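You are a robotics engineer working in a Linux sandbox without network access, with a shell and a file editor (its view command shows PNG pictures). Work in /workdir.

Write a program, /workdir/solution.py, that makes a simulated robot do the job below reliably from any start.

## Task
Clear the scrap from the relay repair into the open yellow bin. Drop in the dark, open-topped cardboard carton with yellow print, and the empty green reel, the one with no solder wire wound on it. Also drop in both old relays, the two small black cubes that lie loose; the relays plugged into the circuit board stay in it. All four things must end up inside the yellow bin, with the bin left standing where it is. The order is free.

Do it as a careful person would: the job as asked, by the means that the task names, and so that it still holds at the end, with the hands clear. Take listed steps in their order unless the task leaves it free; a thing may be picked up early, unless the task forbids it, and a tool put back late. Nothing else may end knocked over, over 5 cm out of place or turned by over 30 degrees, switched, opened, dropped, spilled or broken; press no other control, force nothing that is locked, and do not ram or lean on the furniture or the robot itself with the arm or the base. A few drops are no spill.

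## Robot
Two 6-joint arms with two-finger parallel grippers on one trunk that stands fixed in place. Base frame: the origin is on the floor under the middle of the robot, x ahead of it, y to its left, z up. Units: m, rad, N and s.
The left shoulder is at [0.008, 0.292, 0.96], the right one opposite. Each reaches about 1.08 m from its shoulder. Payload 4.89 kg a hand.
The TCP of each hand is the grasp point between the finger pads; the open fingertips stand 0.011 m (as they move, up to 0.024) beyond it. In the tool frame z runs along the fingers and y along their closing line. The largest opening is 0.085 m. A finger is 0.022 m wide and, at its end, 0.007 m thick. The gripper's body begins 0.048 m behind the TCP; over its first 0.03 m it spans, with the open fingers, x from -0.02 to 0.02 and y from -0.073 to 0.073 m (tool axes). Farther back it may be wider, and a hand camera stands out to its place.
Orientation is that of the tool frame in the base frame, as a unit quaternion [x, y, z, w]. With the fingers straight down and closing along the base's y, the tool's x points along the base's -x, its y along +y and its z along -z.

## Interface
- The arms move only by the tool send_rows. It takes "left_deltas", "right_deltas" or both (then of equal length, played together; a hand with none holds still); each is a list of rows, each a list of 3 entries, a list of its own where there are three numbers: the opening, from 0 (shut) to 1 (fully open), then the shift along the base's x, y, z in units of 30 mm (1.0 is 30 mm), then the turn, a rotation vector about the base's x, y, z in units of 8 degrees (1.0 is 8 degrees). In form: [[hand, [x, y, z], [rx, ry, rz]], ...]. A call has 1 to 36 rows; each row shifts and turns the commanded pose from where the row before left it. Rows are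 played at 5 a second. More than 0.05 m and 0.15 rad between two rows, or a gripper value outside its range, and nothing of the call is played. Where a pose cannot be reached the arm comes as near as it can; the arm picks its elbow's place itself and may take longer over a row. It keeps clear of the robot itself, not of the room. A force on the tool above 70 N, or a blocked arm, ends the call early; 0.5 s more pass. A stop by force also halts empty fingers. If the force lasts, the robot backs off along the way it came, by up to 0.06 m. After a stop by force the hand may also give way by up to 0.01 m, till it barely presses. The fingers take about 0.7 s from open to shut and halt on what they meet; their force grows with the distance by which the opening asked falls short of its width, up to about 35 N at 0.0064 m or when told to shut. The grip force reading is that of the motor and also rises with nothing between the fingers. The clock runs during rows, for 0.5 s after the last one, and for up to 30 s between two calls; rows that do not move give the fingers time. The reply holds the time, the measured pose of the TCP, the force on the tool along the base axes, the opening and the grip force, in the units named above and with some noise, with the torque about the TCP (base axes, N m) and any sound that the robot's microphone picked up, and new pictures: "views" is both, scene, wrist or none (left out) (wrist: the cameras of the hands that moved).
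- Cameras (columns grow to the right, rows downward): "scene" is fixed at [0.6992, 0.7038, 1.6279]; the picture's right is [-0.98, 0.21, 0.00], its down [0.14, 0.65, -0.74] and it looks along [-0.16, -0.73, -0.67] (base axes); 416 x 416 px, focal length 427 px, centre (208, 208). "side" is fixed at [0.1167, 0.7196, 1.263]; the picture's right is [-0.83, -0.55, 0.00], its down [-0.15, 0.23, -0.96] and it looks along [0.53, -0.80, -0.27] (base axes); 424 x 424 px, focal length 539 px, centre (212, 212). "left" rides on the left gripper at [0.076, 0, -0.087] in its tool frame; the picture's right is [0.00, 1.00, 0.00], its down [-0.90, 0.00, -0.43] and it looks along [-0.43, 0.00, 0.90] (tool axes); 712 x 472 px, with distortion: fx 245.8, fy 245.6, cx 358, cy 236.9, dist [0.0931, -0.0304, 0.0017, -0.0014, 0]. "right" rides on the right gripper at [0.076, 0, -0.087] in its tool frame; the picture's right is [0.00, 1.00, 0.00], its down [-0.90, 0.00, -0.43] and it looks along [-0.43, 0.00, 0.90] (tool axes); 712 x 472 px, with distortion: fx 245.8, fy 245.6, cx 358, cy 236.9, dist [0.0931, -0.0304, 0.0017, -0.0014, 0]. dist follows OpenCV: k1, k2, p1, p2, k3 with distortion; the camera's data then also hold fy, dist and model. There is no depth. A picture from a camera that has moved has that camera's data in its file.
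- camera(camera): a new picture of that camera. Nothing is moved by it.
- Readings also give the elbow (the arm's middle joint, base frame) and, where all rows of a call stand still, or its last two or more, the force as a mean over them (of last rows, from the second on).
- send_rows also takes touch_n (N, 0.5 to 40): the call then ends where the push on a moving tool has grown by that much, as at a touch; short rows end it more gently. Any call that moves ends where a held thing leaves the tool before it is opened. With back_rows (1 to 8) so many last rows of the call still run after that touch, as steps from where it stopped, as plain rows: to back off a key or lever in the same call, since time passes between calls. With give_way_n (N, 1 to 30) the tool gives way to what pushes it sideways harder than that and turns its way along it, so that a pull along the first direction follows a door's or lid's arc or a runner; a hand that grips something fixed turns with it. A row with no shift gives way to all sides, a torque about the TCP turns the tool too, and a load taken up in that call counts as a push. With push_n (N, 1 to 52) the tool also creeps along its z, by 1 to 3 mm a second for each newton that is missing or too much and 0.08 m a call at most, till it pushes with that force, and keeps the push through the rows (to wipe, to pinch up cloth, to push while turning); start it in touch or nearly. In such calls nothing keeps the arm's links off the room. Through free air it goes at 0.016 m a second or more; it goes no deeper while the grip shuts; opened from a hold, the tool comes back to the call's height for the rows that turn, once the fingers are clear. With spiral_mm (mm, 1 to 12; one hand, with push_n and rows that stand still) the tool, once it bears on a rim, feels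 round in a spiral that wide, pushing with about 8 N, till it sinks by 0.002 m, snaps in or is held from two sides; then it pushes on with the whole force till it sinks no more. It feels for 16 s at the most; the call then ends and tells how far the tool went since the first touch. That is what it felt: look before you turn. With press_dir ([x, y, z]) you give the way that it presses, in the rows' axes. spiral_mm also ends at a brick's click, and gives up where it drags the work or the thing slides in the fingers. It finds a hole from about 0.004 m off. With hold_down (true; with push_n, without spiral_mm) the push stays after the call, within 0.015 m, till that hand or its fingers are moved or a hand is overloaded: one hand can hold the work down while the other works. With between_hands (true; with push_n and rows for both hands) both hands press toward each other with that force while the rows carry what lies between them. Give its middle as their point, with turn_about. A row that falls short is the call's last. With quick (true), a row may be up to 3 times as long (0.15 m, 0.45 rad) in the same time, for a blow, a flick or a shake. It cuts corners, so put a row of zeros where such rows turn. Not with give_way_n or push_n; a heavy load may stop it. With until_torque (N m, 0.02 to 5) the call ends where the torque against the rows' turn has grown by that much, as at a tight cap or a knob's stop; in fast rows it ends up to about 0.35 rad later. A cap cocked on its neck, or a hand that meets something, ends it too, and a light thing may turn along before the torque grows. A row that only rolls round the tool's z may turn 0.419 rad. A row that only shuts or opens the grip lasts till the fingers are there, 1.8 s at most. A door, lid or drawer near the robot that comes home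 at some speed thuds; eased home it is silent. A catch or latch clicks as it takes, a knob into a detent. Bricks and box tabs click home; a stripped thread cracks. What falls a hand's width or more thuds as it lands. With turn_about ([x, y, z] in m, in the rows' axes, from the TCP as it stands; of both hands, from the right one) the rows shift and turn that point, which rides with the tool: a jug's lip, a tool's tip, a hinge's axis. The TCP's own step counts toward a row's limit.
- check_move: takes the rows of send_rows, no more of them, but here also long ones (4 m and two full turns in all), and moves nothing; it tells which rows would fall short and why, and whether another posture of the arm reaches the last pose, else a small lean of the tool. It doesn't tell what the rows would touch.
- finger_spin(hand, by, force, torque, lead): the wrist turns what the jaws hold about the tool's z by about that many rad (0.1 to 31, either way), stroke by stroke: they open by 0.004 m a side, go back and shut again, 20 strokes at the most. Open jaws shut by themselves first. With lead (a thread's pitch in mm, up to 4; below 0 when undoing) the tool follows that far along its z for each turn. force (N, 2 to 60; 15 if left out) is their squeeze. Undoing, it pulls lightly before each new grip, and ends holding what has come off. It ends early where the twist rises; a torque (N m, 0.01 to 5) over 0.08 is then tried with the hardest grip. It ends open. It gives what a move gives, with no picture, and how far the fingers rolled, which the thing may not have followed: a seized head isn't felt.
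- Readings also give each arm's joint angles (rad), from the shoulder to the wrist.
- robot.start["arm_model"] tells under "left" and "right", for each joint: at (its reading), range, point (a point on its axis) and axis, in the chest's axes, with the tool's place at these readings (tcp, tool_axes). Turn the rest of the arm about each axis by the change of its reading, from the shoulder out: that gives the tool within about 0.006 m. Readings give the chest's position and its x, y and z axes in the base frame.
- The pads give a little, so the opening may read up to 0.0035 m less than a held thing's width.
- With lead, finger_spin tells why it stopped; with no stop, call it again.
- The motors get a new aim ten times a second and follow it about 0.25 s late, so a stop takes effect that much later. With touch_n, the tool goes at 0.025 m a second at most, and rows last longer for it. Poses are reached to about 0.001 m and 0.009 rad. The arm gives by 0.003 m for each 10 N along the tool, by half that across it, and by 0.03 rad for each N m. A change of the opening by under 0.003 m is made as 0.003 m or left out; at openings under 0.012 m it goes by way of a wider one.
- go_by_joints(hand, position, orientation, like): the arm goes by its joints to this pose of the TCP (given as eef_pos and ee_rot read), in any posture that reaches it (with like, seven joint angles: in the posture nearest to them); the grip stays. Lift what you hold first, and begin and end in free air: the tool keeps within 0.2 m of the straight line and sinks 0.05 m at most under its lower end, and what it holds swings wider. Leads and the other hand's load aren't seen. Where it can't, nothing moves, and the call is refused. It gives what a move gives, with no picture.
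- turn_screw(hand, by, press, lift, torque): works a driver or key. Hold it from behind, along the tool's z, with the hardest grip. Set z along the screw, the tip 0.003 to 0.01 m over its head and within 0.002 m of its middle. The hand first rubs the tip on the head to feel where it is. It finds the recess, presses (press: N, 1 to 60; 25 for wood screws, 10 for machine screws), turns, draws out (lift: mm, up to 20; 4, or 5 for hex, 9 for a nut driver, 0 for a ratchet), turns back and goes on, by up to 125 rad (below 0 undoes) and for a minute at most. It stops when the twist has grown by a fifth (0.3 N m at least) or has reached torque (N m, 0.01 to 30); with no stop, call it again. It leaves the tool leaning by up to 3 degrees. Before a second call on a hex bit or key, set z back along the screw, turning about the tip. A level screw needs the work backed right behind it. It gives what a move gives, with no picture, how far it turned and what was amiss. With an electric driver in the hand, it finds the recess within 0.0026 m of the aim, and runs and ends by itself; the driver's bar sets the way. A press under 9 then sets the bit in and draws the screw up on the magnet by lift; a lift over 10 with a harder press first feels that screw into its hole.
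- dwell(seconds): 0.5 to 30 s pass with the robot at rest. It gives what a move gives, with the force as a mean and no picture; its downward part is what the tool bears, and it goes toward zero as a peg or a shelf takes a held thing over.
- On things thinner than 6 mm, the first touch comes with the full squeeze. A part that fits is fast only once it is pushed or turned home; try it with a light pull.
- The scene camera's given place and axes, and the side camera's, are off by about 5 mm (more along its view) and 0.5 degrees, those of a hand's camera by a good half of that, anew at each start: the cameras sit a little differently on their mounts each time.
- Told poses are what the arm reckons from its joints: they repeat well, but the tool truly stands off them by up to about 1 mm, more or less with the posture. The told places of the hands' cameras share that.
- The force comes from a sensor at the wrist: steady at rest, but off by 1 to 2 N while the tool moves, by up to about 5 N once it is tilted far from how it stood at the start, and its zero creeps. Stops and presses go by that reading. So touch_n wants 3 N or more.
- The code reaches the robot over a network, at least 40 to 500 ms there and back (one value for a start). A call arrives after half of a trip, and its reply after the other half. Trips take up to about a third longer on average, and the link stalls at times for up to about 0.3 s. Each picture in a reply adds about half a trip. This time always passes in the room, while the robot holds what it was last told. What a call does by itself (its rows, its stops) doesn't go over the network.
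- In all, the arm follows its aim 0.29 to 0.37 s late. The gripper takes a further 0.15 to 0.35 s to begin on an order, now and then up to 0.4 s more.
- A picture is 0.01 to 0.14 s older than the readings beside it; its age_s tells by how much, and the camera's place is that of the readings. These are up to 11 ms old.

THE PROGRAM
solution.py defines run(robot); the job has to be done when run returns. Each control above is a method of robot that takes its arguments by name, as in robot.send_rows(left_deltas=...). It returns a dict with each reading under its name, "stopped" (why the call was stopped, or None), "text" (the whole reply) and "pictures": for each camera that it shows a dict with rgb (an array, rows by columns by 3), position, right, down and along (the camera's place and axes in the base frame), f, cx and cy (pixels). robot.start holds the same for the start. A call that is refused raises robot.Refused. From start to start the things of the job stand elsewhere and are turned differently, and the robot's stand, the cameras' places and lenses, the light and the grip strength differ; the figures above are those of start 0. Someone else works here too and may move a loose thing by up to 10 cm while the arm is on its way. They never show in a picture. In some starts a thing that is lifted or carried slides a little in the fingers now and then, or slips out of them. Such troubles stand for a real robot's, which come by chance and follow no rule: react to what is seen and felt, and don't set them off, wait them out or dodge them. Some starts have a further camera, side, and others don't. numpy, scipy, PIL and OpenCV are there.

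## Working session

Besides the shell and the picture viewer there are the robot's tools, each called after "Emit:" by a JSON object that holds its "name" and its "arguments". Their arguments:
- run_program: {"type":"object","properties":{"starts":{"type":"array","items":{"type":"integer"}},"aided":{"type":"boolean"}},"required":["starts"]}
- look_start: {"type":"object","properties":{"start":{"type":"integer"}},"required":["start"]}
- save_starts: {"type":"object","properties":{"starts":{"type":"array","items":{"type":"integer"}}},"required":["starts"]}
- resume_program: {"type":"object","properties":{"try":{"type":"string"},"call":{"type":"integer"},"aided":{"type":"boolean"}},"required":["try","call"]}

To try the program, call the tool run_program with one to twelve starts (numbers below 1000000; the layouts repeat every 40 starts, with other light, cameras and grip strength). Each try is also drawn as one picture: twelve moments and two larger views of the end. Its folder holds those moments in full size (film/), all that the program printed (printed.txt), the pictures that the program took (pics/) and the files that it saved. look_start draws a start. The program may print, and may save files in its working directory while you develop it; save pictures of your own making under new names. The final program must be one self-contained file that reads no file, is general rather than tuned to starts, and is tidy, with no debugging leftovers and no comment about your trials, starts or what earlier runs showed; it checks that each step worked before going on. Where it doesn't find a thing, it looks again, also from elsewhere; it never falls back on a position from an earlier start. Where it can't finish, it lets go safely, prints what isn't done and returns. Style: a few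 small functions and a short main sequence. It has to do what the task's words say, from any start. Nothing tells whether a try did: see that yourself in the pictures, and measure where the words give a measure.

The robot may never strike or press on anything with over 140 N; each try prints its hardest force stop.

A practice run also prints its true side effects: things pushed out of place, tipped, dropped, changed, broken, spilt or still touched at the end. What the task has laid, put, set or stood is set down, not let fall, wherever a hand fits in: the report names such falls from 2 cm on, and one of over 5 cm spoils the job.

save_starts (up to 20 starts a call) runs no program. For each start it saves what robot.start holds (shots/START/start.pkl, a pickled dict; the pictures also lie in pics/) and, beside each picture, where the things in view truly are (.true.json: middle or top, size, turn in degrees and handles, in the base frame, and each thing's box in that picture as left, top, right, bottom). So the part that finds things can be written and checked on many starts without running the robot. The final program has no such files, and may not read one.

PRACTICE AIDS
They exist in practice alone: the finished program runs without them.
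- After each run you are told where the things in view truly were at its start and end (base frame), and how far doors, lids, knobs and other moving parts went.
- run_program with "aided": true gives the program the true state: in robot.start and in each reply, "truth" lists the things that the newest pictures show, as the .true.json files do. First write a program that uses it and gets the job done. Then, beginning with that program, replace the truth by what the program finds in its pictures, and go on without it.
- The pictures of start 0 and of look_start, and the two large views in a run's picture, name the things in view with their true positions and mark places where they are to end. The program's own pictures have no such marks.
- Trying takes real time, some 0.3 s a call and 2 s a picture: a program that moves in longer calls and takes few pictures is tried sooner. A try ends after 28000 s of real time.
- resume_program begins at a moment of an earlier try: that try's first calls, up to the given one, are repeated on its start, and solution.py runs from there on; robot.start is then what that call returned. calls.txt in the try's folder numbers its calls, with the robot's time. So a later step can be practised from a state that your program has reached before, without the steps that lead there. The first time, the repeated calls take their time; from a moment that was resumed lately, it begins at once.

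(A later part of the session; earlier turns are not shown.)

View /workdir/runs/021_start1008/film.png

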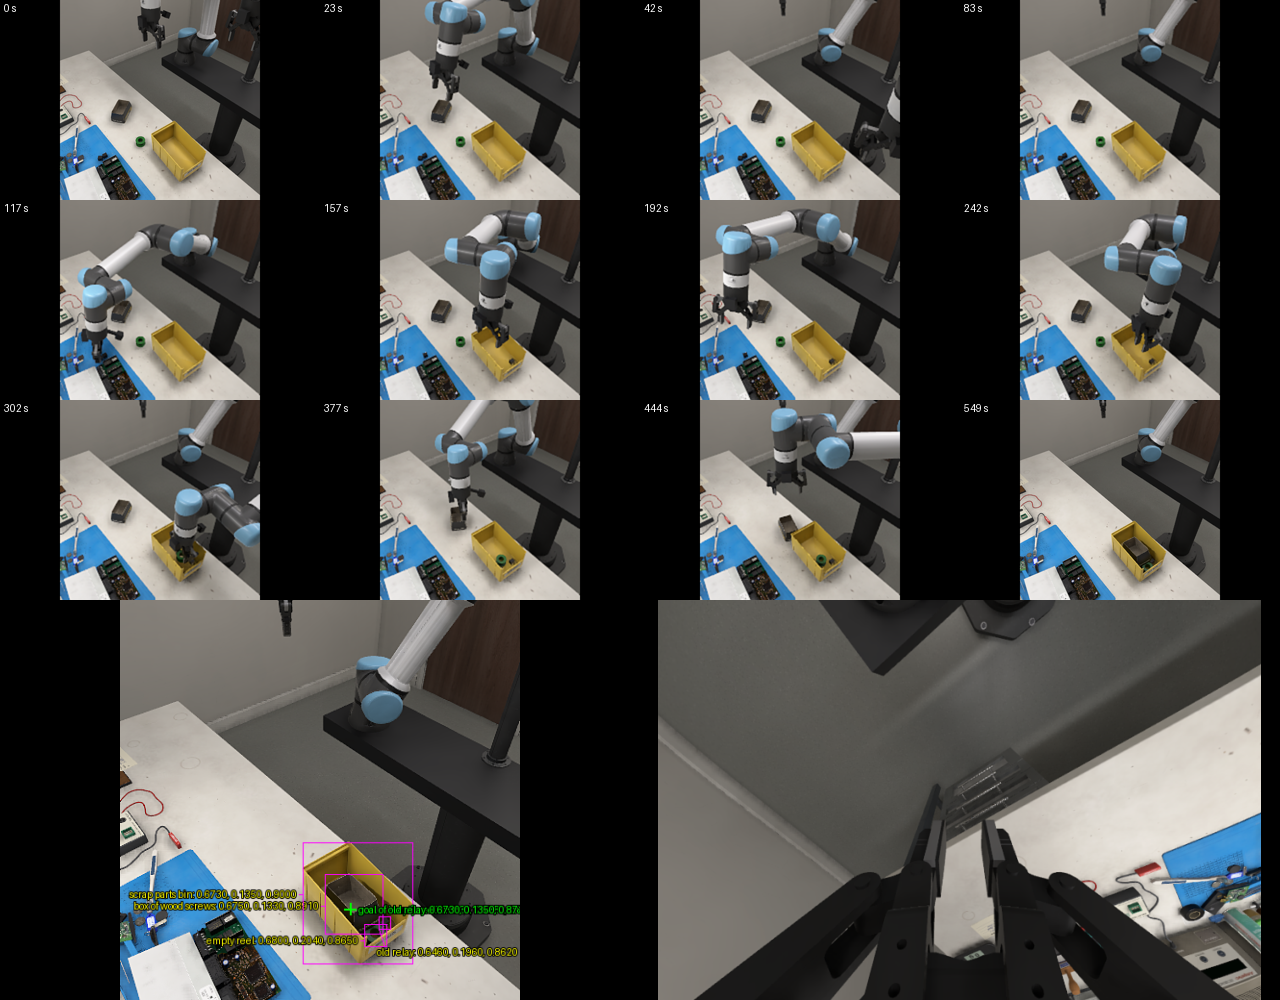

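```bash
cd /workdir && cmp solution.py final_candidate.py && wc -l solution.py && cat inside.py && ls runs | tail -5
```

```text
1078 solution.py
import sys, numpy as np
for l in sys.stdin:
    a=list(map(float,l.split())); s=int(a[0]); bx,by,yaw=a[1:4]; f=np.radians(yaw-90); u=np.array([np.cos(f),np.sin(f)]); v=np.array([-u[1],u[0]])
    P=np.array(a[4:]).reshape(4,3); d=P[:,:2]-[bx,by]
    m=np.minimum(0.087-abs(d@u),0.053-abs(d@v))
    print(s,'middle to nearest wall, mm (carton, reel, relays):',np.round(m*1000).astype(int),'highest middle',P[:,2].max(),'OK' if (m>0).all() and P[:,2].max()<0.92 else 'BAD')
021_start1007
021_start1008
021_start1009
021_start1010
021_start1011
```

Emit:
{"name": "run_program", "arguments": {"starts": [1012,1013,1014,1015,1016,1017,1018,1019,1020,1021,1022,1023]}}

```text
start 1012: the program ran to its end; ended at 390 s after 173 calls; force stops 0; side effects: none; picture: runs/022_start1012/film.png
truly, at the start (base frame, m): box of wood screws middle [0.681, -0.303, 0.876], turned -1.0 degrees; scrap parts bin middle [0.662, 0.261, 0.9], turned 1.0 degrees; empty reel middle [0.503, 0.089, 0.862], turned -87.0 degrees; old relay middle [0.794, -0.004, 0.861], turned 15.0 degrees; old relay middle [0.816, -0.002, 0.861], turned -135.0 degrees; red test clip middle [0.762, -0.228, 0.858], turned -90.0 degrees
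truly, at the end (base frame, m): box of wood screws middle [0.662, 0.26, 0.892], turned 84.0 degrees; scrap parts bin middle [0.662, 0.261, 0.9], turned 1.0 degrees; empty reel middle [0.657, 0.192, 0.865], turned -83.0 degrees; old relay middle [0.697, 0.206, 0.862], turned -136.0 degrees; old relay middle [0.625, 0.197, 0.862], turned 40.0 degrees
truly, parts that move: test key slides from 0 (shut) to 2 (open) mm: -0 at the start, -0 to -0 on the way, -0 at the end; meter dial turns from 0 (shut) to 120 (open) degrees: 0 at the start, 0 to 0 on the way, 0 at the end; volt dial turns from 0 (shut) to 270 (open) degrees: 0 at the start, 0 to 0 on the way, 0 at the end; black tweezers leg turns from 0 (shut) to 2 (open) degrees: -0 at the start, -0 to -0 on the way, -0 at the end; key ring turns from -70 (shut) to 70 (open) degrees: -0 at the start, -0 to -0 on the way, -0 at the end; station power key slides from 0 (shut) to 2 (open) mm: -0 at the start, -0 to -0 on the way, -0 at the end; heat dial turns from 0 (shut) to 270 (open) degrees: 108 at the start, 108 to 108 on the way, 108 at the end; cover flap turns from 0 (shut) to 110 (open) degrees: -0 at the start, -0 to -0 on the way, -0 at the end
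All four things are in the bin.

start 1013: the program ran to its end; ended at 369 s after 174 calls; force stops 0; side effects: none; picture: runs/022_start1013/film.png
truly, at the start (base frame, m): box of wood screws middle [0.598, -0.372, 0.876], turned -86.0 degrees; scrap parts bin middle [0.57, 0.376, 0.9], turned 141.0 degrees; empty reel middle [0.572, 0.16, 0.862], turned -79.0 degrees; old relay middle [0.794, 0.046, 0.861], turned 15.0 degrees; old relay middle [0.816, 0.048, 0.861], turned -135.0 degrees; new relay middle [0.786, 0.147, 0.863], turned -96.0 degrees; new relay middle [0.806, 0.145, 0.863], turned -96.0 degrees; control board middle [0.815, 0.169, 0.869], turned -96.0 degrees
truly, at the end (base frame, m): box of wood screws middle [0.562, 0.365, 0.894], turned -130.0 degrees; scrap parts bin middle [0.57, 0.376, 0.9], turned 141.0 degrees; empty reel middle [0.597, 0.406, 0.865], turned -84.0 degrees; old relay middle [0.6, 0.436, 0.862], turned -90.0 degrees; old relay middle [0.635, 0.405, 0.862], turned 60.0 degrees
truly, parts that move: test key slides from 0 (shut) to 2 (open) mm: -0 at the start, -0 to -0 on the way, -0 at the end; meter dial turns from 0 (shut) to 120 (open) degrees: 0 at the start, 0 to 0 on the way, 0 at the end; volt dial turns from 0 (shut) to 270 (open) degrees: 0 at the start, 0 to 0 on the way, 0 at the end; black tweezers leg turns from 0 (shut) to 2 (open) degrees: -0 at the start, -0 to -0 on the way, -0 at the end; spray button slides from 0 (shut) to 3 (open) mm: -0 at the start, -0 to -0 on the way, -0 at the end; key ring turns from -70 (shut) to 70 (open) degrees: -0 at the start, -0 to -0 on the way, -0 at the end; cover flap turns from 0 (shut) to 110 (open) degrees: -0 at the start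, -0 to -0 on the way, -0 at the end; station power key slides from 0 (shut) to 2 (open) mm: -0 at the start, -0 to -0 on the way, -0 at the end
All four things are in the bin.

start 1014: the program ran to its end; ended at 370 s after 168 calls; force stops 0; side effects: none; picture: runs/022_start1014/film.png
truly, at the start (base frame, m): box of wood screws middle [0.583, -0.024, 0.876], turned 49.0 degrees; scrap parts bin middle [0.648, 0.31, 0.9], turned -10.0 degrees; empty reel middle [0.583, 0.161, 0.862], turned -55.0 degrees; old relay middle [0.794, 0.046, 0.861], turned 15.0 degrees; old relay middle [0.816, 0.048, 0.861], turned -135.0 degrees
truly, at the end (base frame, m): box of wood screws middle [0.647, 0.317, 0.891], turned 78.0 degrees; scrap parts bin middle [0.647, 0.307, 0.9], turned -10.0 degrees; empty reel middle [0.611, 0.252, 0.865], turned -45.0 degrees; old relay middle [0.653, 0.253, 0.862], turned 170.0 degrees; old relay middle [0.59, 0.239, 0.863], turned 30.0 degrees
truly, parts that move: test key slides from 0 (shut) to 2 (open) mm: -0 at the start, -0 to -0 on the way, -0 at the end; meter dial turns from 0 (shut) to 120 (open) degrees: 0 at the start, 0 to 0 on the way, 0 at the end; volt dial turns from 0 (shut) to 270 (open) degrees: 0 at the start, 0 to 0 on the way, 0 at the end; key ring turns from -70 (shut) to 70 (open) degrees: -0 at the start, -0 to -0 on the way, -0 at the end; black tweezers leg turns from 0 (shut) to 2 (open) degrees: -0 at the start, -0 to -0 on the way, -0 at the end; spray button slides from 0 (shut) to 3 (open) mm: -0 at the start, -0 to -0 on the way, -0 at the end; cover flap turns from 0 (shut) to 110 (open) degrees: -0 at the start, -0 to -0 on the way, -0 at the end; station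 power key slides from 0 (shut) to 2 (open) mm: -0 at the start, -0 to -0 on the way, -0 at the end
All four things are in the bin.

start 1015: the program ran to its end; ended at 381 s after 173 calls; force stops 0; side effects: none; picture: runs/022_start1015/film.png
truly, at the start (base frame, m): box of wood screws middle [0.611, -0.317, 0.876], turned 65.0 degrees; scrap parts bin middle [0.691, 0.225, 0.9], turned 168.0 degrees; empty reel middle [0.682, 0.062, 0.862], turned 19.0 degrees; old relay middle [0.844, -0.004, 0.861], turned 15.0 degrees; old relay middle [0.866, -0.002, 0.861], turned -135.0 degrees
truly, at the end (base frame, m): box of wood screws middle [0.689, 0.215, 0.893], turned 79.0 degrees; scrap parts bin middle [0.691, 0.225, 0.9], turned 168.0 degrees; empty reel middle [0.701, 0.271, 0.865], turned 87.0 degrees; old relay middle [0.742, 0.281, 0.862], turned -52.0 degrees; old relay middle [0.674, 0.289, 0.862], turned 162.0 degrees
truly, parts that move: test key slides from 0 (shut) to 2 (open) mm: -0 at the start, -0 to -0 on the way, -0 at the end; meter dial turns from 0 (shut) to 120 (open) degrees: 0 at the start, 0 to 0 on the way, 0 at the end; black tweezers leg turns from 0 (shut) to 2 (open) degrees: -0 at the start, -0 to -0 on the way, -0 at the end; cover flap turns from 0 (shut) to 110 (open) degrees: -0 at the start, -0 to -0 on the way, -0 at the end; key ring turns from -70 (shut) to 70 (open) degrees: -0 at the start, -0 to -0 on the way, -0 at the end; heat dial turns from 0 (shut) to 270 (open) degrees: 108 at the start, 108 to 108 on the way, 108 at the end; station power key slides from 0 (shut) to 2 (open) mm: -0 at the start, -0 to -0 on the way, -0 at the end
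All four things are in the bin.

start 1016: the program ran to its end; ended at 339 s after 169 calls; force stops 0; side effects: none; picture: runs/022_start1016/film.png
truly, at the start (base frame, m): box of wood screws middle [0.501, -0.286, 0.876], turned 10.0 degrees; scrap parts bin middle [0.637, 0.082, 0.9], turned -17.0 degrees; empty reel middle [0.695, -0.232, 0.862], turned 99.0 degrees; old relay middle [0.794, -0.054, 0.861], turned 15.0 degrees; old relay middle [0.816, -0.052, 0.861], turned -135.0 degrees
truly, at the end (base frame, m): box of wood screws middle [0.639, 0.084, 0.894], turned 70.0 degrees; scrap parts bin middle [0.637, 0.082, 0.9], turned -17.0 degrees; empty reel middle [0.623, 0.036, 0.865], turned 86.0 degrees; old relay middle [0.591, 0.014, 0.862], turned -76.0 degrees; old relay middle [0.638, 0.009, 0.862], turned -148.0 degrees
truly, parts that move: test key slides from 0 (shut) to 2 (open) mm: -0 at the start, -0 to -0 on the way, -0 at the end; meter dial turns from 0 (shut) to 120 (open) degrees: 0 at the start, 0 to 0 on the way, 0 at the end; volt dial turns from 0 (shut) to 270 (open) degrees: 0 at the start, 0 to 0 on the way, 0 at the end; key ring turns from -70 (shut) to 70 (open) degrees: -0 at the start, -0 to -0 on the way, -0 at the end; black tweezers leg turns from 0 (shut) to 2 (open) degrees: -0 at the start, -0 to -0 on the way, -0 at the end; cover flap turns from 0 (shut) to 110 (open) degrees: -0 at the start, -0 to -0 on the way, -0 at the end; preheater power key slides from 0 (shut) to 2 (open) mm: -0 at the start, -0 to -0 on the way, -0 at the end; station power key slides from 0 (shut) to 2 (open) mm: -0 at the start, -0 to -0 on the way, -0 at the end
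All four things are in the bin.

start 1017: the program ran to its end; ended at 411 s after 191 calls; force stops 0; side effects: none; picture: runs/022_start1017/film.png
truly, at the start (base frame, m): box of wood screws middle [0.501, -0.144, 0.876], turned 155.0 degrees; scrap parts bin middle [0.538, 0.173, 0.9], turned 103.0 degrees; empty reel middle [0.674, -0.233, 0.862], turned -82.0 degrees; old relay middle [0.794, -0.004, 0.861], turned 15.0 degrees; old relay middle [0.816, -0.002, 0.861], turned -135.0 degrees; red test clip middle [0.762, -0.228, 0.858], turned -90.0 degrees; new relay middle [0.786, 0.097, 0.863], turned -96.0 degrees; new relay middle [0.806, 0.095, 0.863], turned -96.0 degrees; control board middle [0.815, 0.119, 0.869], turned -96.0 degrees; test key middle [0.834, -0.352, 0.878], slid to -0.0 (shut 0.0, open 0.002)
truly, at the end (base frame, m): box of wood screws middle [0.532, 0.173, 0.894], turned -170.0 degrees; scrap parts bin middle [0.538, 0.173, 0.9], turned 103.0 degrees; empty reel middle [0.581, 0.184, 0.865], turned -35.0 degrees; old relay middle [0.609, 0.163, 0.862], turned -172.0 degrees; old relay middle [0.586, 0.216, 0.862], turned -66.0 degrees
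truly, parts that move: test key slides from 0 (shut) to 2 (open) mm: -0 at the start, -0 to -0 on the way, -0 at the end; meter dial turns from 0 (shut) to 120 (open) degrees: 0 at the start, 0 to 0 on the way, 0 at the end; volt dial turns from 0 (shut) to 270 (open) degrees: 0 at the start, 0 to 0 on the way, 0 at the end; black tweezers leg turns from 0 (shut) to 2 (open) degrees: -0 at the start, -0 to -0 on the way, -0 at the end; key ring turns from -70 (shut) to 70 (open) degrees: -0 at the start, -0 to -0 on the way, -0 at the end; station power key slides from 0 (shut) to 2 (open) mm: -0 at the start, -0 to -0 on the way, -0 at the end; heat dial turns from 0 (shut) to 270 (open) degrees: 108 at the start, 108 to 108 on the way, 108 at the end; cover flap turns from 0 (shut) to 110 (open) degrees: -0 at the start, -0 to -0 on the way, -0 at the end
Setback: the right arm did not arrive: stopped in row 19 (right hand): the held thing left the tool; the commanded pose is now the measured one.
Setback: the right arm did not arrive: stopped in row 10 (right hand): the held thing left the tool; the commanded pose is now the measured one.
All four things are in the bin.

start 1018: the program ran to its end; ended at 404 s after 175 calls; force stops 0; side effects: none; picture: runs/022_start1018/film.png
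truly, at the start (base frame, m): box of wood screws middle [0.567, -0.111, 0.876], turned 66.0 degrees; scrap parts bin middle [0.623, 0.389, 0.9], turned -162.0 degrees; empty reel middle [0.752, -0.117, 0.862], turned -157.0 degrees; old relay middle [0.844, 0.046, 0.861], turned 15.0 degrees; old relay middle [0.866, 0.048, 0.861], turned -135.0 degrees; red test clip middle [0.812, -0.178, 0.858], turned -90.0 degrees
truly, at the end (base frame, m): box of wood screws middle [0.624, 0.382, 0.892], turned 109.0 degrees; scrap parts bin middle [0.623, 0.389, 0.9], turned -162.0 degrees; empty reel middle [0.605, 0.443, 0.865], turned -122.0 degrees; old relay middle [0.637, 0.453, 0.862], turned -93.0 degrees; old relay middle [0.571, 0.456, 0.862], turned -36.0 degrees
truly, parts that move: test key slides from 0 (shut) to 2 (open) mm: -0 at the start, -0 to -0 on the way, -0 at the end; meter dial turns from 0 (shut) to 120 (open) degrees: 0 at the start, 0 to 0 on the way, 0 at the end; black tweezers leg turns from 0 (shut) to 2 (open) degrees: -0 at the start, -0 to -0 on the way, -0 at the end; cover flap turns from 0 (shut) to 110 (open) degrees: -0 at the start, -0 to -0 on the way, -0 at the end; key ring turns from -70 (shut) to 70 (open) degrees: -0 at the start, -0 to -0 on the way, -0 at the end; preheater dial turns from 0 (shut) to 240 (open) degrees: 0 at the start, 0 to 0 on the way, 0 at the end
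All four things are in the bin.

start 1019: the program ran to its end; ended at 419 s after 172 calls; force stops 0; side effects: none; picture: runs/022_start1019/film.png
truly, at the start (base frame, m): box of wood screws middle [0.656, -0.145, 0.876], turned -84.0 degrees; scrap parts bin middle [0.555, 0.149, 0.9], turned 149.0 degrees; empty reel middle [0.473, -0.119, 0.862], turned -96.0 degrees; old relay middle [0.794, -0.004, 0.861], turned 15.0 degrees; old relay middle [0.816, -0.002, 0.861], turned -135.0 degrees
truly, at the end (base frame, m): box of wood screws middle [0.55, 0.145, 0.895], turned -122.0 degrees; scrap parts bin middle [0.555, 0.149, 0.9], turned 149.0 degrees; empty reel middle [0.578, 0.187, 0.865], turned -78.0 degrees; old relay middle [0.609, 0.193, 0.862], turned -159.0 degrees; old relay middle [0.56, 0.214, 0.862], turned -71.0 degrees
truly, parts that move: test key slides from 0 (shut) to 2 (open) mm: -0 at the start, -0 to -0 on the way, -0 at the end; meter dial turns from 0 (shut) to 120 (open) degrees: 0 at the start, 0 to 0 on the way, 0 at the end; volt dial turns from 0 (shut) to 270 (open) degrees: 0 at the start, 0 to 0 on the way, 0 at the end; black tweezers leg turns from 0 (shut) to 2 (open) degrees: -0 at the start, -0 to -0 on the way, -0 at the end; key ring turns from -70 (shut) to 70 (open) degrees: -0 at the start, -0 to -0 on the way, -0 at the end; station power key slides from 0 (shut) to 2 (open) mm: -0 at the start, -0 to -0 on the way, -0 at the end; heat dial turns from 0 (shut) to 270 (open) degrees: 108 at the start, 108 to 108 on the way, 108 at the end; cover flap turns from 0 (shut) to 110 (open) degrees: -0 at the start, -0 to -0 on the way, -0 at the end
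All four things are in the bin.

start 1020: the program ran to its end; ended at 402 s after 170 calls; force stops 0; side effects: none; picture: runs/022_start1020/film.png
truly, at the start (base frame, m): box of wood screws middle [0.66, -0.146, 0.876], turned -108.0 degrees; scrap parts bin middle [0.6, 0.144, 0.9], turned -63.0 degrees; empty reel middle [0.567, -0.071, 0.862], turned 146.0 degrees; old relay middle [0.844, -0.004, 0.861], turned 15.0 degrees; old relay middle [0.866, -0.002, 0.861], turned -135.0 degrees
truly, at the end (base frame, m): box of wood screws middle [0.607, 0.149, 0.895], turned -152.0 degrees; scrap parts bin middle [0.6, 0.144, 0.9], turned -63.0 degrees; empty reel middle [0.564, 0.128, 0.865], turned 133.0 degrees; old relay middle [0.523, 0.131, 0.862], turned 67.0 degrees; old relay middle [0.562, 0.092, 0.862], turned -112.0 degrees
truly, parts that move: test key slides from 0 (shut) to 2 (open) mm: -0 at the start, -0 to -0 on the way, -0 at the end; meter dial turns from 0 (shut) to 120 (open) degrees: 0 at the start, 0 to 0 on the way, 0 at the end; black tweezers leg turns from 0 (shut) to 2 (open) degrees: -0 at the start, -0 to -0 on the way, -0 at the end; cover flap turns from 0 (shut) to 110 (open) degrees: -0 at the start, -0 to -0 on the way, -0 at the end; key ring turns from -70 (shut) to 70 (open) degrees: -0 at the start, -0 to -0 on the way, -0 at the end
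All four things are in the bin.

start 1021: the program ran to its end; ended at 448 s after 211 calls; force stops 0; side effects: none; picture: runs/022_start1021/film.png
truly, at the start (base frame, m): box of wood screws middle [0.614, -0.266, 0.876], turned 27.0 degrees; scrap parts bin middle [0.595, 0.165, 0.9], turned 5.0 degrees; empty reel middle [0.639, -0.096, 0.862], turned -38.0 degrees; old relay middle [0.794, -0.004, 0.861], turned 15.0 degrees; old relay middle [0.816, -0.002, 0.861], turned -135.0 degrees
truly, at the end (base frame, m): box of wood screws middle [0.593, 0.175, 0.893], turned 94.0 degrees; scrap parts bin middle [0.595, 0.164, 0.9], turned 5.0 degrees; empty reel middle [0.595, 0.117, 0.865], turned 12.0 degrees; old relay middle [0.568, 0.119, 0.862], turned 169.0 degrees; old relay middle [0.63, 0.097, 0.862], turned -61.0 degrees
truly, parts that move: test key slides from 0 (shut) to 2 (open) mm: -0 at the start, -0 to -0 on the way, -0 at the end; meter dial turns from 0 (shut) to 120 (open) degrees: 0 at the start, 0 to 0 on the way, 0 at the end; volt dial turns from 0 (shut) to 270 (open) degrees: 0 at the start, 0 to 0 on the way, 0 at the end; black tweezers leg turns from 0 (shut) to 2 (open) degrees: -0 at the start, -0 to -0 on the way, -0 at the end; station power key slides from 0 (shut) to 2 (open) mm: -0 at the start, -0 to -0 on the way, -0 at the end; heat dial turns from 0 (shut) to 270 (open) degrees: 108 at the start, 108 to 108 on the way, 108 at the end; cover flap turns from 0 (shut) to 110 (open) degrees: -0 at the start, -0 to -0 on the way, -0 at the end; key ring turns from -70 (shut) to 70 (open) degrees: -0 at the start, -0 to -0 on the way, -0 at the end
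Setback: the reel no longer lies where it was seen.
Setback: the left arm did not arrive: stopped in row 7 (left hand): the held thing left the tool; the commanded pose is now the measured one.
All four things are in the bin.

start 1022: the program ran to its end; ended at 469 s after 221 calls; force stops 0; side effects: none; picture: runs/022_start1022/film.png
truly, at the start (base frame, m): box of wood screws middle [0.663, -0.191, 0.876], turned -104.0 degrees; scrap parts bin middle [0.627, 0.264, 0.9], turned -112.0 degrees; empty reel middle [0.76, -0.16, 0.862], turned -3.0 degrees; old relay middle [0.894, 0.046, 0.861], turned 15.0 degrees; old relay middle [0.916, 0.048, 0.861], turned -135.0 degrees
truly, at the end (base frame, m): box of wood screws middle [0.63, 0.265, 0.894], turned -23.0 degrees; scrap parts bin middle [0.627, 0.264, 0.9], turned -112.0 degrees; empty reel middle [0.58, 0.284, 0.87], turned 107.0 degrees; old relay middle [0.579, 0.32, 0.862], turned 135.0 degrees; old relay middle [0.549, 0.267, 0.862], turned -44.0 degrees
truly, parts that move: test key slides from 0 (shut) to 2 (open) mm: -0 at the start, -0 to -0 on the way, -0 at the end; cover flap turns from 0 (shut) to 110 (open) degrees: -0 at the start, -0 to -0 on the way, -0 at the end; black tweezers leg turns from 0 (shut) to 2 (open) degrees: -0 at the start, -0 to -0 on the way, -0 at the end; key ring turns from -70 (shut) to 70 (open) degrees: -0 at the start, -0 to -0 on the way, -0 at the end
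Setback: the right arm did not arrive: stopped in row 21 (right hand): the held thing left the tool; the commanded pose is now the measured one.
Setback: the left arm did not arrive: stopped in row 28 (left hand): the held thing left the tool; the commanded pose is now the measured one.
All four things are in the bin.

start 1023: the program ran to its end; ended at 371 s after 173 calls; force stops 0; side effects: none; picture: runs/022_start1023/film.png
truly, at the start (base frame, m): box of wood screws middle [0.636, -0.236, 0.876], turned 84.0 degrees; scrap parts bin middle [0.73, 0.277, 0.9], turned 91.0 degrees; empty reel middle [0.764, -0.017, 0.862], turned 155.0 degrees; old relay middle [0.894, -0.004, 0.861], turned 15.0 degrees; old relay middle [0.916, -0.002, 0.861], turned -135.0 degrees
truly, at the end (base frame, m): box of wood screws middle [0.729, 0.275, 0.894], turned 8.0 degrees; scrap parts bin middle [0.728, 0.271, 0.9], turned 94.0 degrees; empty reel middle [0.78, 0.3, 0.865], turned 104.0 degrees; old relay middle [0.789, 0.252, 0.862], turned 81.0 degrees; old relay middle [0.804, 0.321, 0.862], turned -126.0 degrees
truly, parts that move: test key slides from 0 (shut) to 2 (open) mm: -0 at the start, -0 to -0 on the way, -0 at the end; cover flap turns from 0 (shut) to 110 (open) degrees: -0 at the start, -0 to -0 on the way, -0 at the end; black tweezers leg turns from 0 (shut) to 2 (open) degrees: -0 at the start, -0 to -0 on the way, -0 at the end; key ring turns from -70 (shut) to 70 (open) degrees: -0 at the start, -0 to -0 on the way, -0 at the end; station power key slides from 0 (shut) to 2 (open) mm: -0 at the start, -0 to -0 on the way, -0 at the end; heat dial turns from 0 (shut) to 270 (open) degrees: 108 at the start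, 108 to 108 on the way, 108 at the end
All four things are in the bin.
```

```bash
cd /workdir && python3 inside.py <<'EOF'
1012 0.662 0.261 1 0.662 0.26 0.892 0.657 0.192 0.865 0.697 0.206 0.862 0.625 0.197 0.862
1013 0.57 0.376 141 0.562 0.365 0.894 0.597 0.406 0.865 0.6 0.436 0.862 0.635 0.405 0.862
1014 0.647 0.307 -10 0.647 0.317 0.891 0.611 0.252 0.865 0.653 0.253 0.862 0.59 0.239 0.863
1015 0.691 0.225 168 0.689 0.215 0.893 0.701 0.271 0.865 0.742 0.281 0.862 0.674 0.289 0.862
1016 0.637 0.082 -17 0.639 0.084 0.894 0.623 0.036 0.865 0.591 0.014 0.862 0.638 0.009 0.862
1017 0.538 0.173 103 0.532 0.173 0.894 0.581 0.184 0.865 0.609 0.163 0.862 0.586 0.216 0.862
1018 0.623 0.389 -162 0.624 0.382 0.892 0.605 0.443 0.865 0.637 0.453 0.862 0.571 0.456 0.862
1019 0.555 0.149 149 0.55 0.145 0.895 0.578 0.187 0.865 0.609 0.193 0.862 0.56 0.214 0.862
1020 0.6 0.144 -63 0.607 0.149 0.895 0.564 0.128 0.865 0.523 0.131 0.862 0.562 0.092 0.862
1021 0.595 0.164 5 0.593 0.175 0.893 0.595 0.117 0.865 0.568 0.119 0.862 0.63 0.097 0.862
1022 0.627 0.264 -112 0.63 0.265 0.894 0.58 0.284 0.87 0.579 0.32 0.862 0.549 0.267 0.862
1023 0.728 0.271 94 0.729 0.275 0.894 0.78 0.3 0.865 0.789 0.252 0.862 0.804 0.321 0.862
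EOF
cat runs/022_start1023/printed.txt; wc -l runs/022_start1023/calls.txt; cut -c1-220 runs/022_start1023/calls.txt | tail -70
```

```text
1012 middle to nearest wall, mm (carton, reel, relays): [53 18 19 15] highest middle 0.892 OK
1013 middle to nearest wall, mm (carton, reel, relays): [52 47 21 21] highest middle 0.894 OK
1014 middle to nearest wall, mm (carton, reel, relays): [51 27 35  9] highest middle 0.891 OK
1015 middle to nearest wall, mm (carton, reel, relays): [53 40 15 23] highest middle 0.893 OK
1016 middle to nearest wall, mm (carton, reel, relays): [52 39  9 17] highest middle 0.894 OK
1017 middle to nearest wall, mm (carton, reel, relays): [52 43 20 22] highest middle 0.894 OK
1018 middle to nearest wall, mm (carton, reel, relays): [52 30 20  7] highest middle 0.892 OK
1019 middle to nearest wall, mm (carton, reel, relays): [51 43 21 24] highest middle 0.895 OK
1020 middle to nearest wall, mm (carton, reel, relays): [52 48 12 24] highest middle 0.895 OK
1021 middle to nearest wall, mm (carton, reel, relays): [52 40 22 17] highest middle 0.893 OK
1022 middle to nearest wall, mm (carton, reel, relays): [51 36 19 14] highest middle 0.894 OK
1023 middle to nearest wall, mm (carton, reel, relays): [49 28 27  8] highest middle 0.894 OK
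All four things are in the bin.
173 runs/022_start1023/calls.txt
104 226.2 s send_rows
105 228.6 s send_rows
106 229.8 s dwell
107 229.9 s camera
108 233.1 s send_rows
109 235.1 s send_rows
110 236.3 s dwell
111 244.9 s send_rows
112 246.0 s send_rows
113 247.3 s dwell
114 247.4 s camera
115 252.9 s send_rows
116 254.2 s dwell
117 255.9 s send_rows
118 258.1 s send_rows
119 262.5 s send_rows
120 264.4 s send_rows
121 265.4 s send_rows
122 266.7 s dwell
123 266.8 s camera
124 269.3 s send_rows
125 270.6 s dwell
126 270.7 s camera
127 275.6 s send_rows
128 280.2 s send_rows
129 282.5 s send_rows
130 283.4 s send_rows
131 284.7 s dwell
132 284.8 s camera
133 287.2 s send_rows
134 288.5 s dwell
135 288.6 s camera
136 291.1 s send_rows
137 292.4 s dwell
138 292.5 s camera
139 294.9 s send_rows
140 296.2 s dwell
141 296.3 s camera
142 304.1 s send_rows
143 306.0 s send_rows
144 311.9 s send_rows
145 313.2 s dwell
146 313.3 s camera
147 316.7 s send_rows
148 318.8 s send_rows
149 320.1 s dwell
150 328.8 s send_rows
151 330.0 s send_rows
152 331.3 s dwell
153 331.4 s camera
154 337.2 s send_rows
155 338.2 s send_rows
156 339.5 s dwell
157 341.2 s send_rows
158 343.0 s send_rows
159 348.9 s send_rows
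160 351.3 s send_rows
161 352.2 s send_rows
162 353.5 s dwell
163 353.6 s camera
164 356.0 s send_rows
165 357.3 s dwell
166 357.4 s camera
167 359.9 s send_rows
168 361.2 s dwell
169 361.3 s camera
170 363.7 s send_rows
171 365.0 s dwell
172 365.1 s camera
173 371.4 s send_rows
```

View /workdir/runs/022_start1023/film.png

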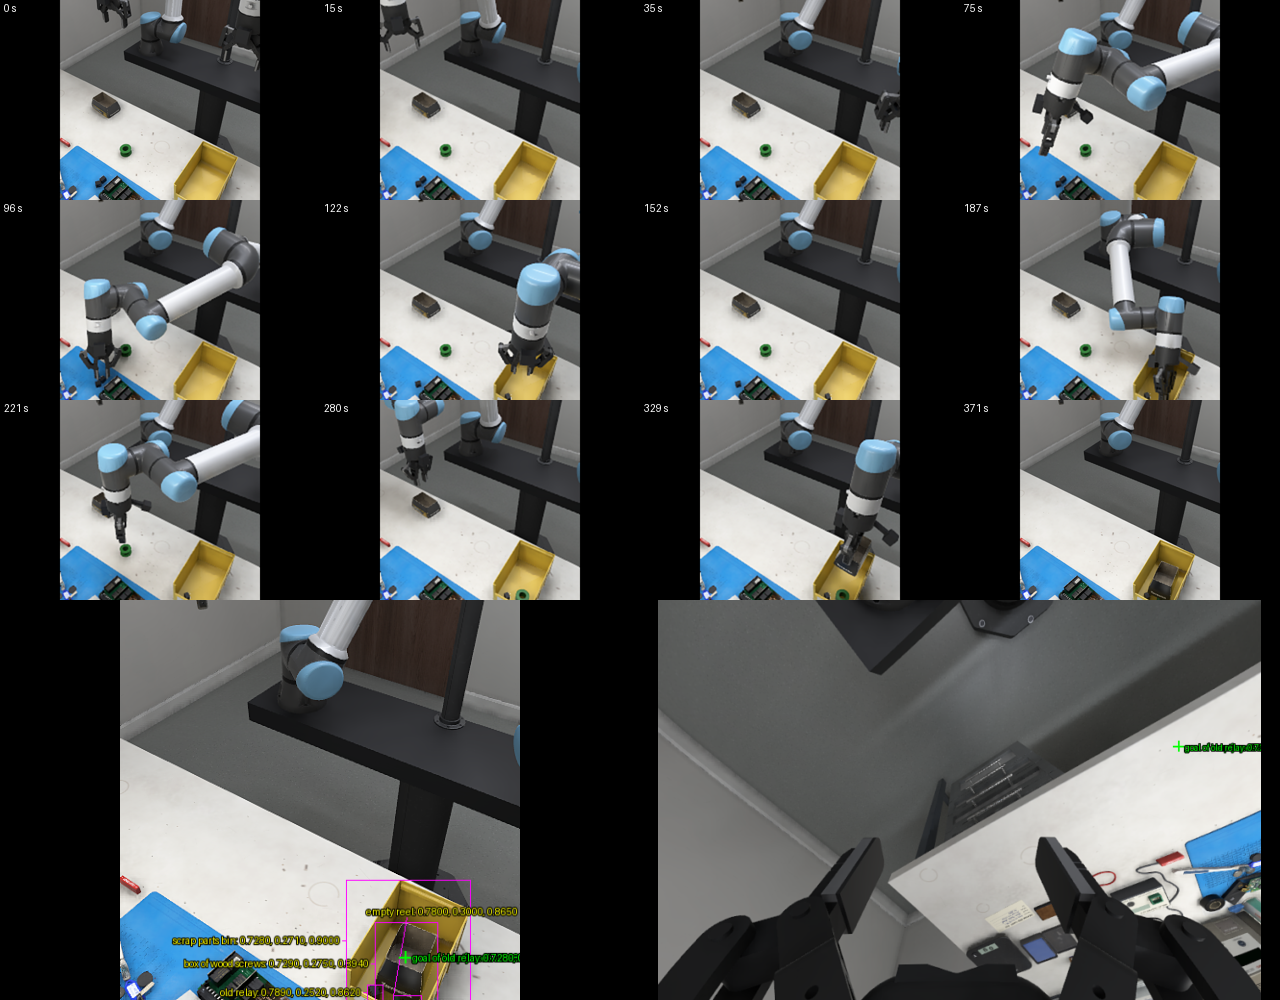

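```bash
cd /workdir && ls runs/022_start1023/ runs/022_start1023/pics | head -120; grep -n "^def " solution.py
```

```text
runs/022_start1023/:
calls.txt
film
film.png
pics
printed.txt
solution.py

runs/022_start1023/pics:
000_left.json
000_left.png
000_right.json
000_right.png
000_scene.json
000_scene.png
000_side.json
000_side.png
005_right.json
005_right.png
009_right.json
009_right.png
013_right.json
013_right.png
016_right.json
016_right.png
020_right.json
020_right.png
025_left.json
025_left.png
029_left.json
029_left.png
033_left.json
033_left.png
037_left.json
037_left.png
040_left.json
040_left.png
046_left.json
046_left.png
050_left.json
050_left.png
056_left.json
056_left.png
064_left.json
064_left.png
075_left.json
075_left.png
079_left.json
079_left.png
085_left.json
085_left.png
088_left.json
088_left.png
095_right.json
095_right.png
103_right.json
103_right.png
115_left.json
115_left.png
119_left.json
119_left.png
124_left.json
124_left.png
128_left.json
128_left.png
132_left.json
132_left.png
141_left.json
141_left.png
151_left.json
151_left.png
154_left.json
154_left.png
161_right.json
161_right.png
164_right.json
164_right.png
167_right.json
167_right.png
171_right.json
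171_right.png
177_left.json
177_left.png
185_left.json
185_left.png
196_left.json
196_left.png
199_left.json
199_left.png
202_left.json
202_left.png
205_left.json
205_left.png
36:def wrap(angle):
40:def direction(angle):
44:def distance(a, b):
48:def grid(*axes):
52:def spin(angle):
56:def tip_over(lean):
60:def attitude(pose):
64:def raised(pose, by):
68:def carried(poses, points):
73:def disc(radius):
77:def grown(mask, radius):
81:def opened(mask, radius):
85:def closed(mask, radius):
89:def painted(shape, point_sets):
100:def slice_at(z, half_x, half_y):
104:def cylinder(radius, bottom, top):
108:def sheet(corner, a, b, step=0.005):
113:def tipped(parts, axis, angle):
178:def of(kind, things):
182:def fingertip(opening):
187:def hand_points(opening):
200:def hand_blocks(opening):
212:def colour_masks(rgb, visible):
282:def features(view):
293:def shared_features(views):
305:def calibrate(views, cameras):
359:def agreement(things, patches):
367:def fitted(things, patches, steps):
380:def blobs(kind, view, level):
389:def sightings(kind, views, level):
399:def identified(kind, point, views, ground, room):
422:def candidates(kind, views, room):
675:def grips_for(thing):
727:def grasps(thing, arm, room, variety):
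749:def settings(grasp, room, spots, yaws, leans):
765:def cheapest(poses, costs):
769:def into_bin(grasp, room):
783:def to_other_arm(grasp, room):
793:def best_plan(things, arms, room, variety):
808:def route(grasp, goal, room):
836:def make_way(arms, arm):
842:def survey(arms, shift):
854:def bin_in_place(views, room, needed=0.75):
858:def find_bin(views, room):
867:def convincing(thing, room):
875:def take_stock(views, room):
888:def get_bearings(arms, shift):
900:def look_closely(point, size, arms, room):
920:def examine(kind, point, arms, room):
939:def locate(kind, arms, room):
953:def look_into_bin(kind, arms, room):
964:def still_there(thing, view, room):
973:def pick_up(grasp, room):
987:def aim(grasp, target, room):
994:def set_down(grasp, goal):
1005:def deliver(grasp, target, room):
1019:def put_back(grasp):
1026:def attempt(step, *arguments):
1034:def transfer(things, arms, room, variety):
1055:def clear_away(kind, arms, room):
1064:def report(room):
1069:def run(robot):
```

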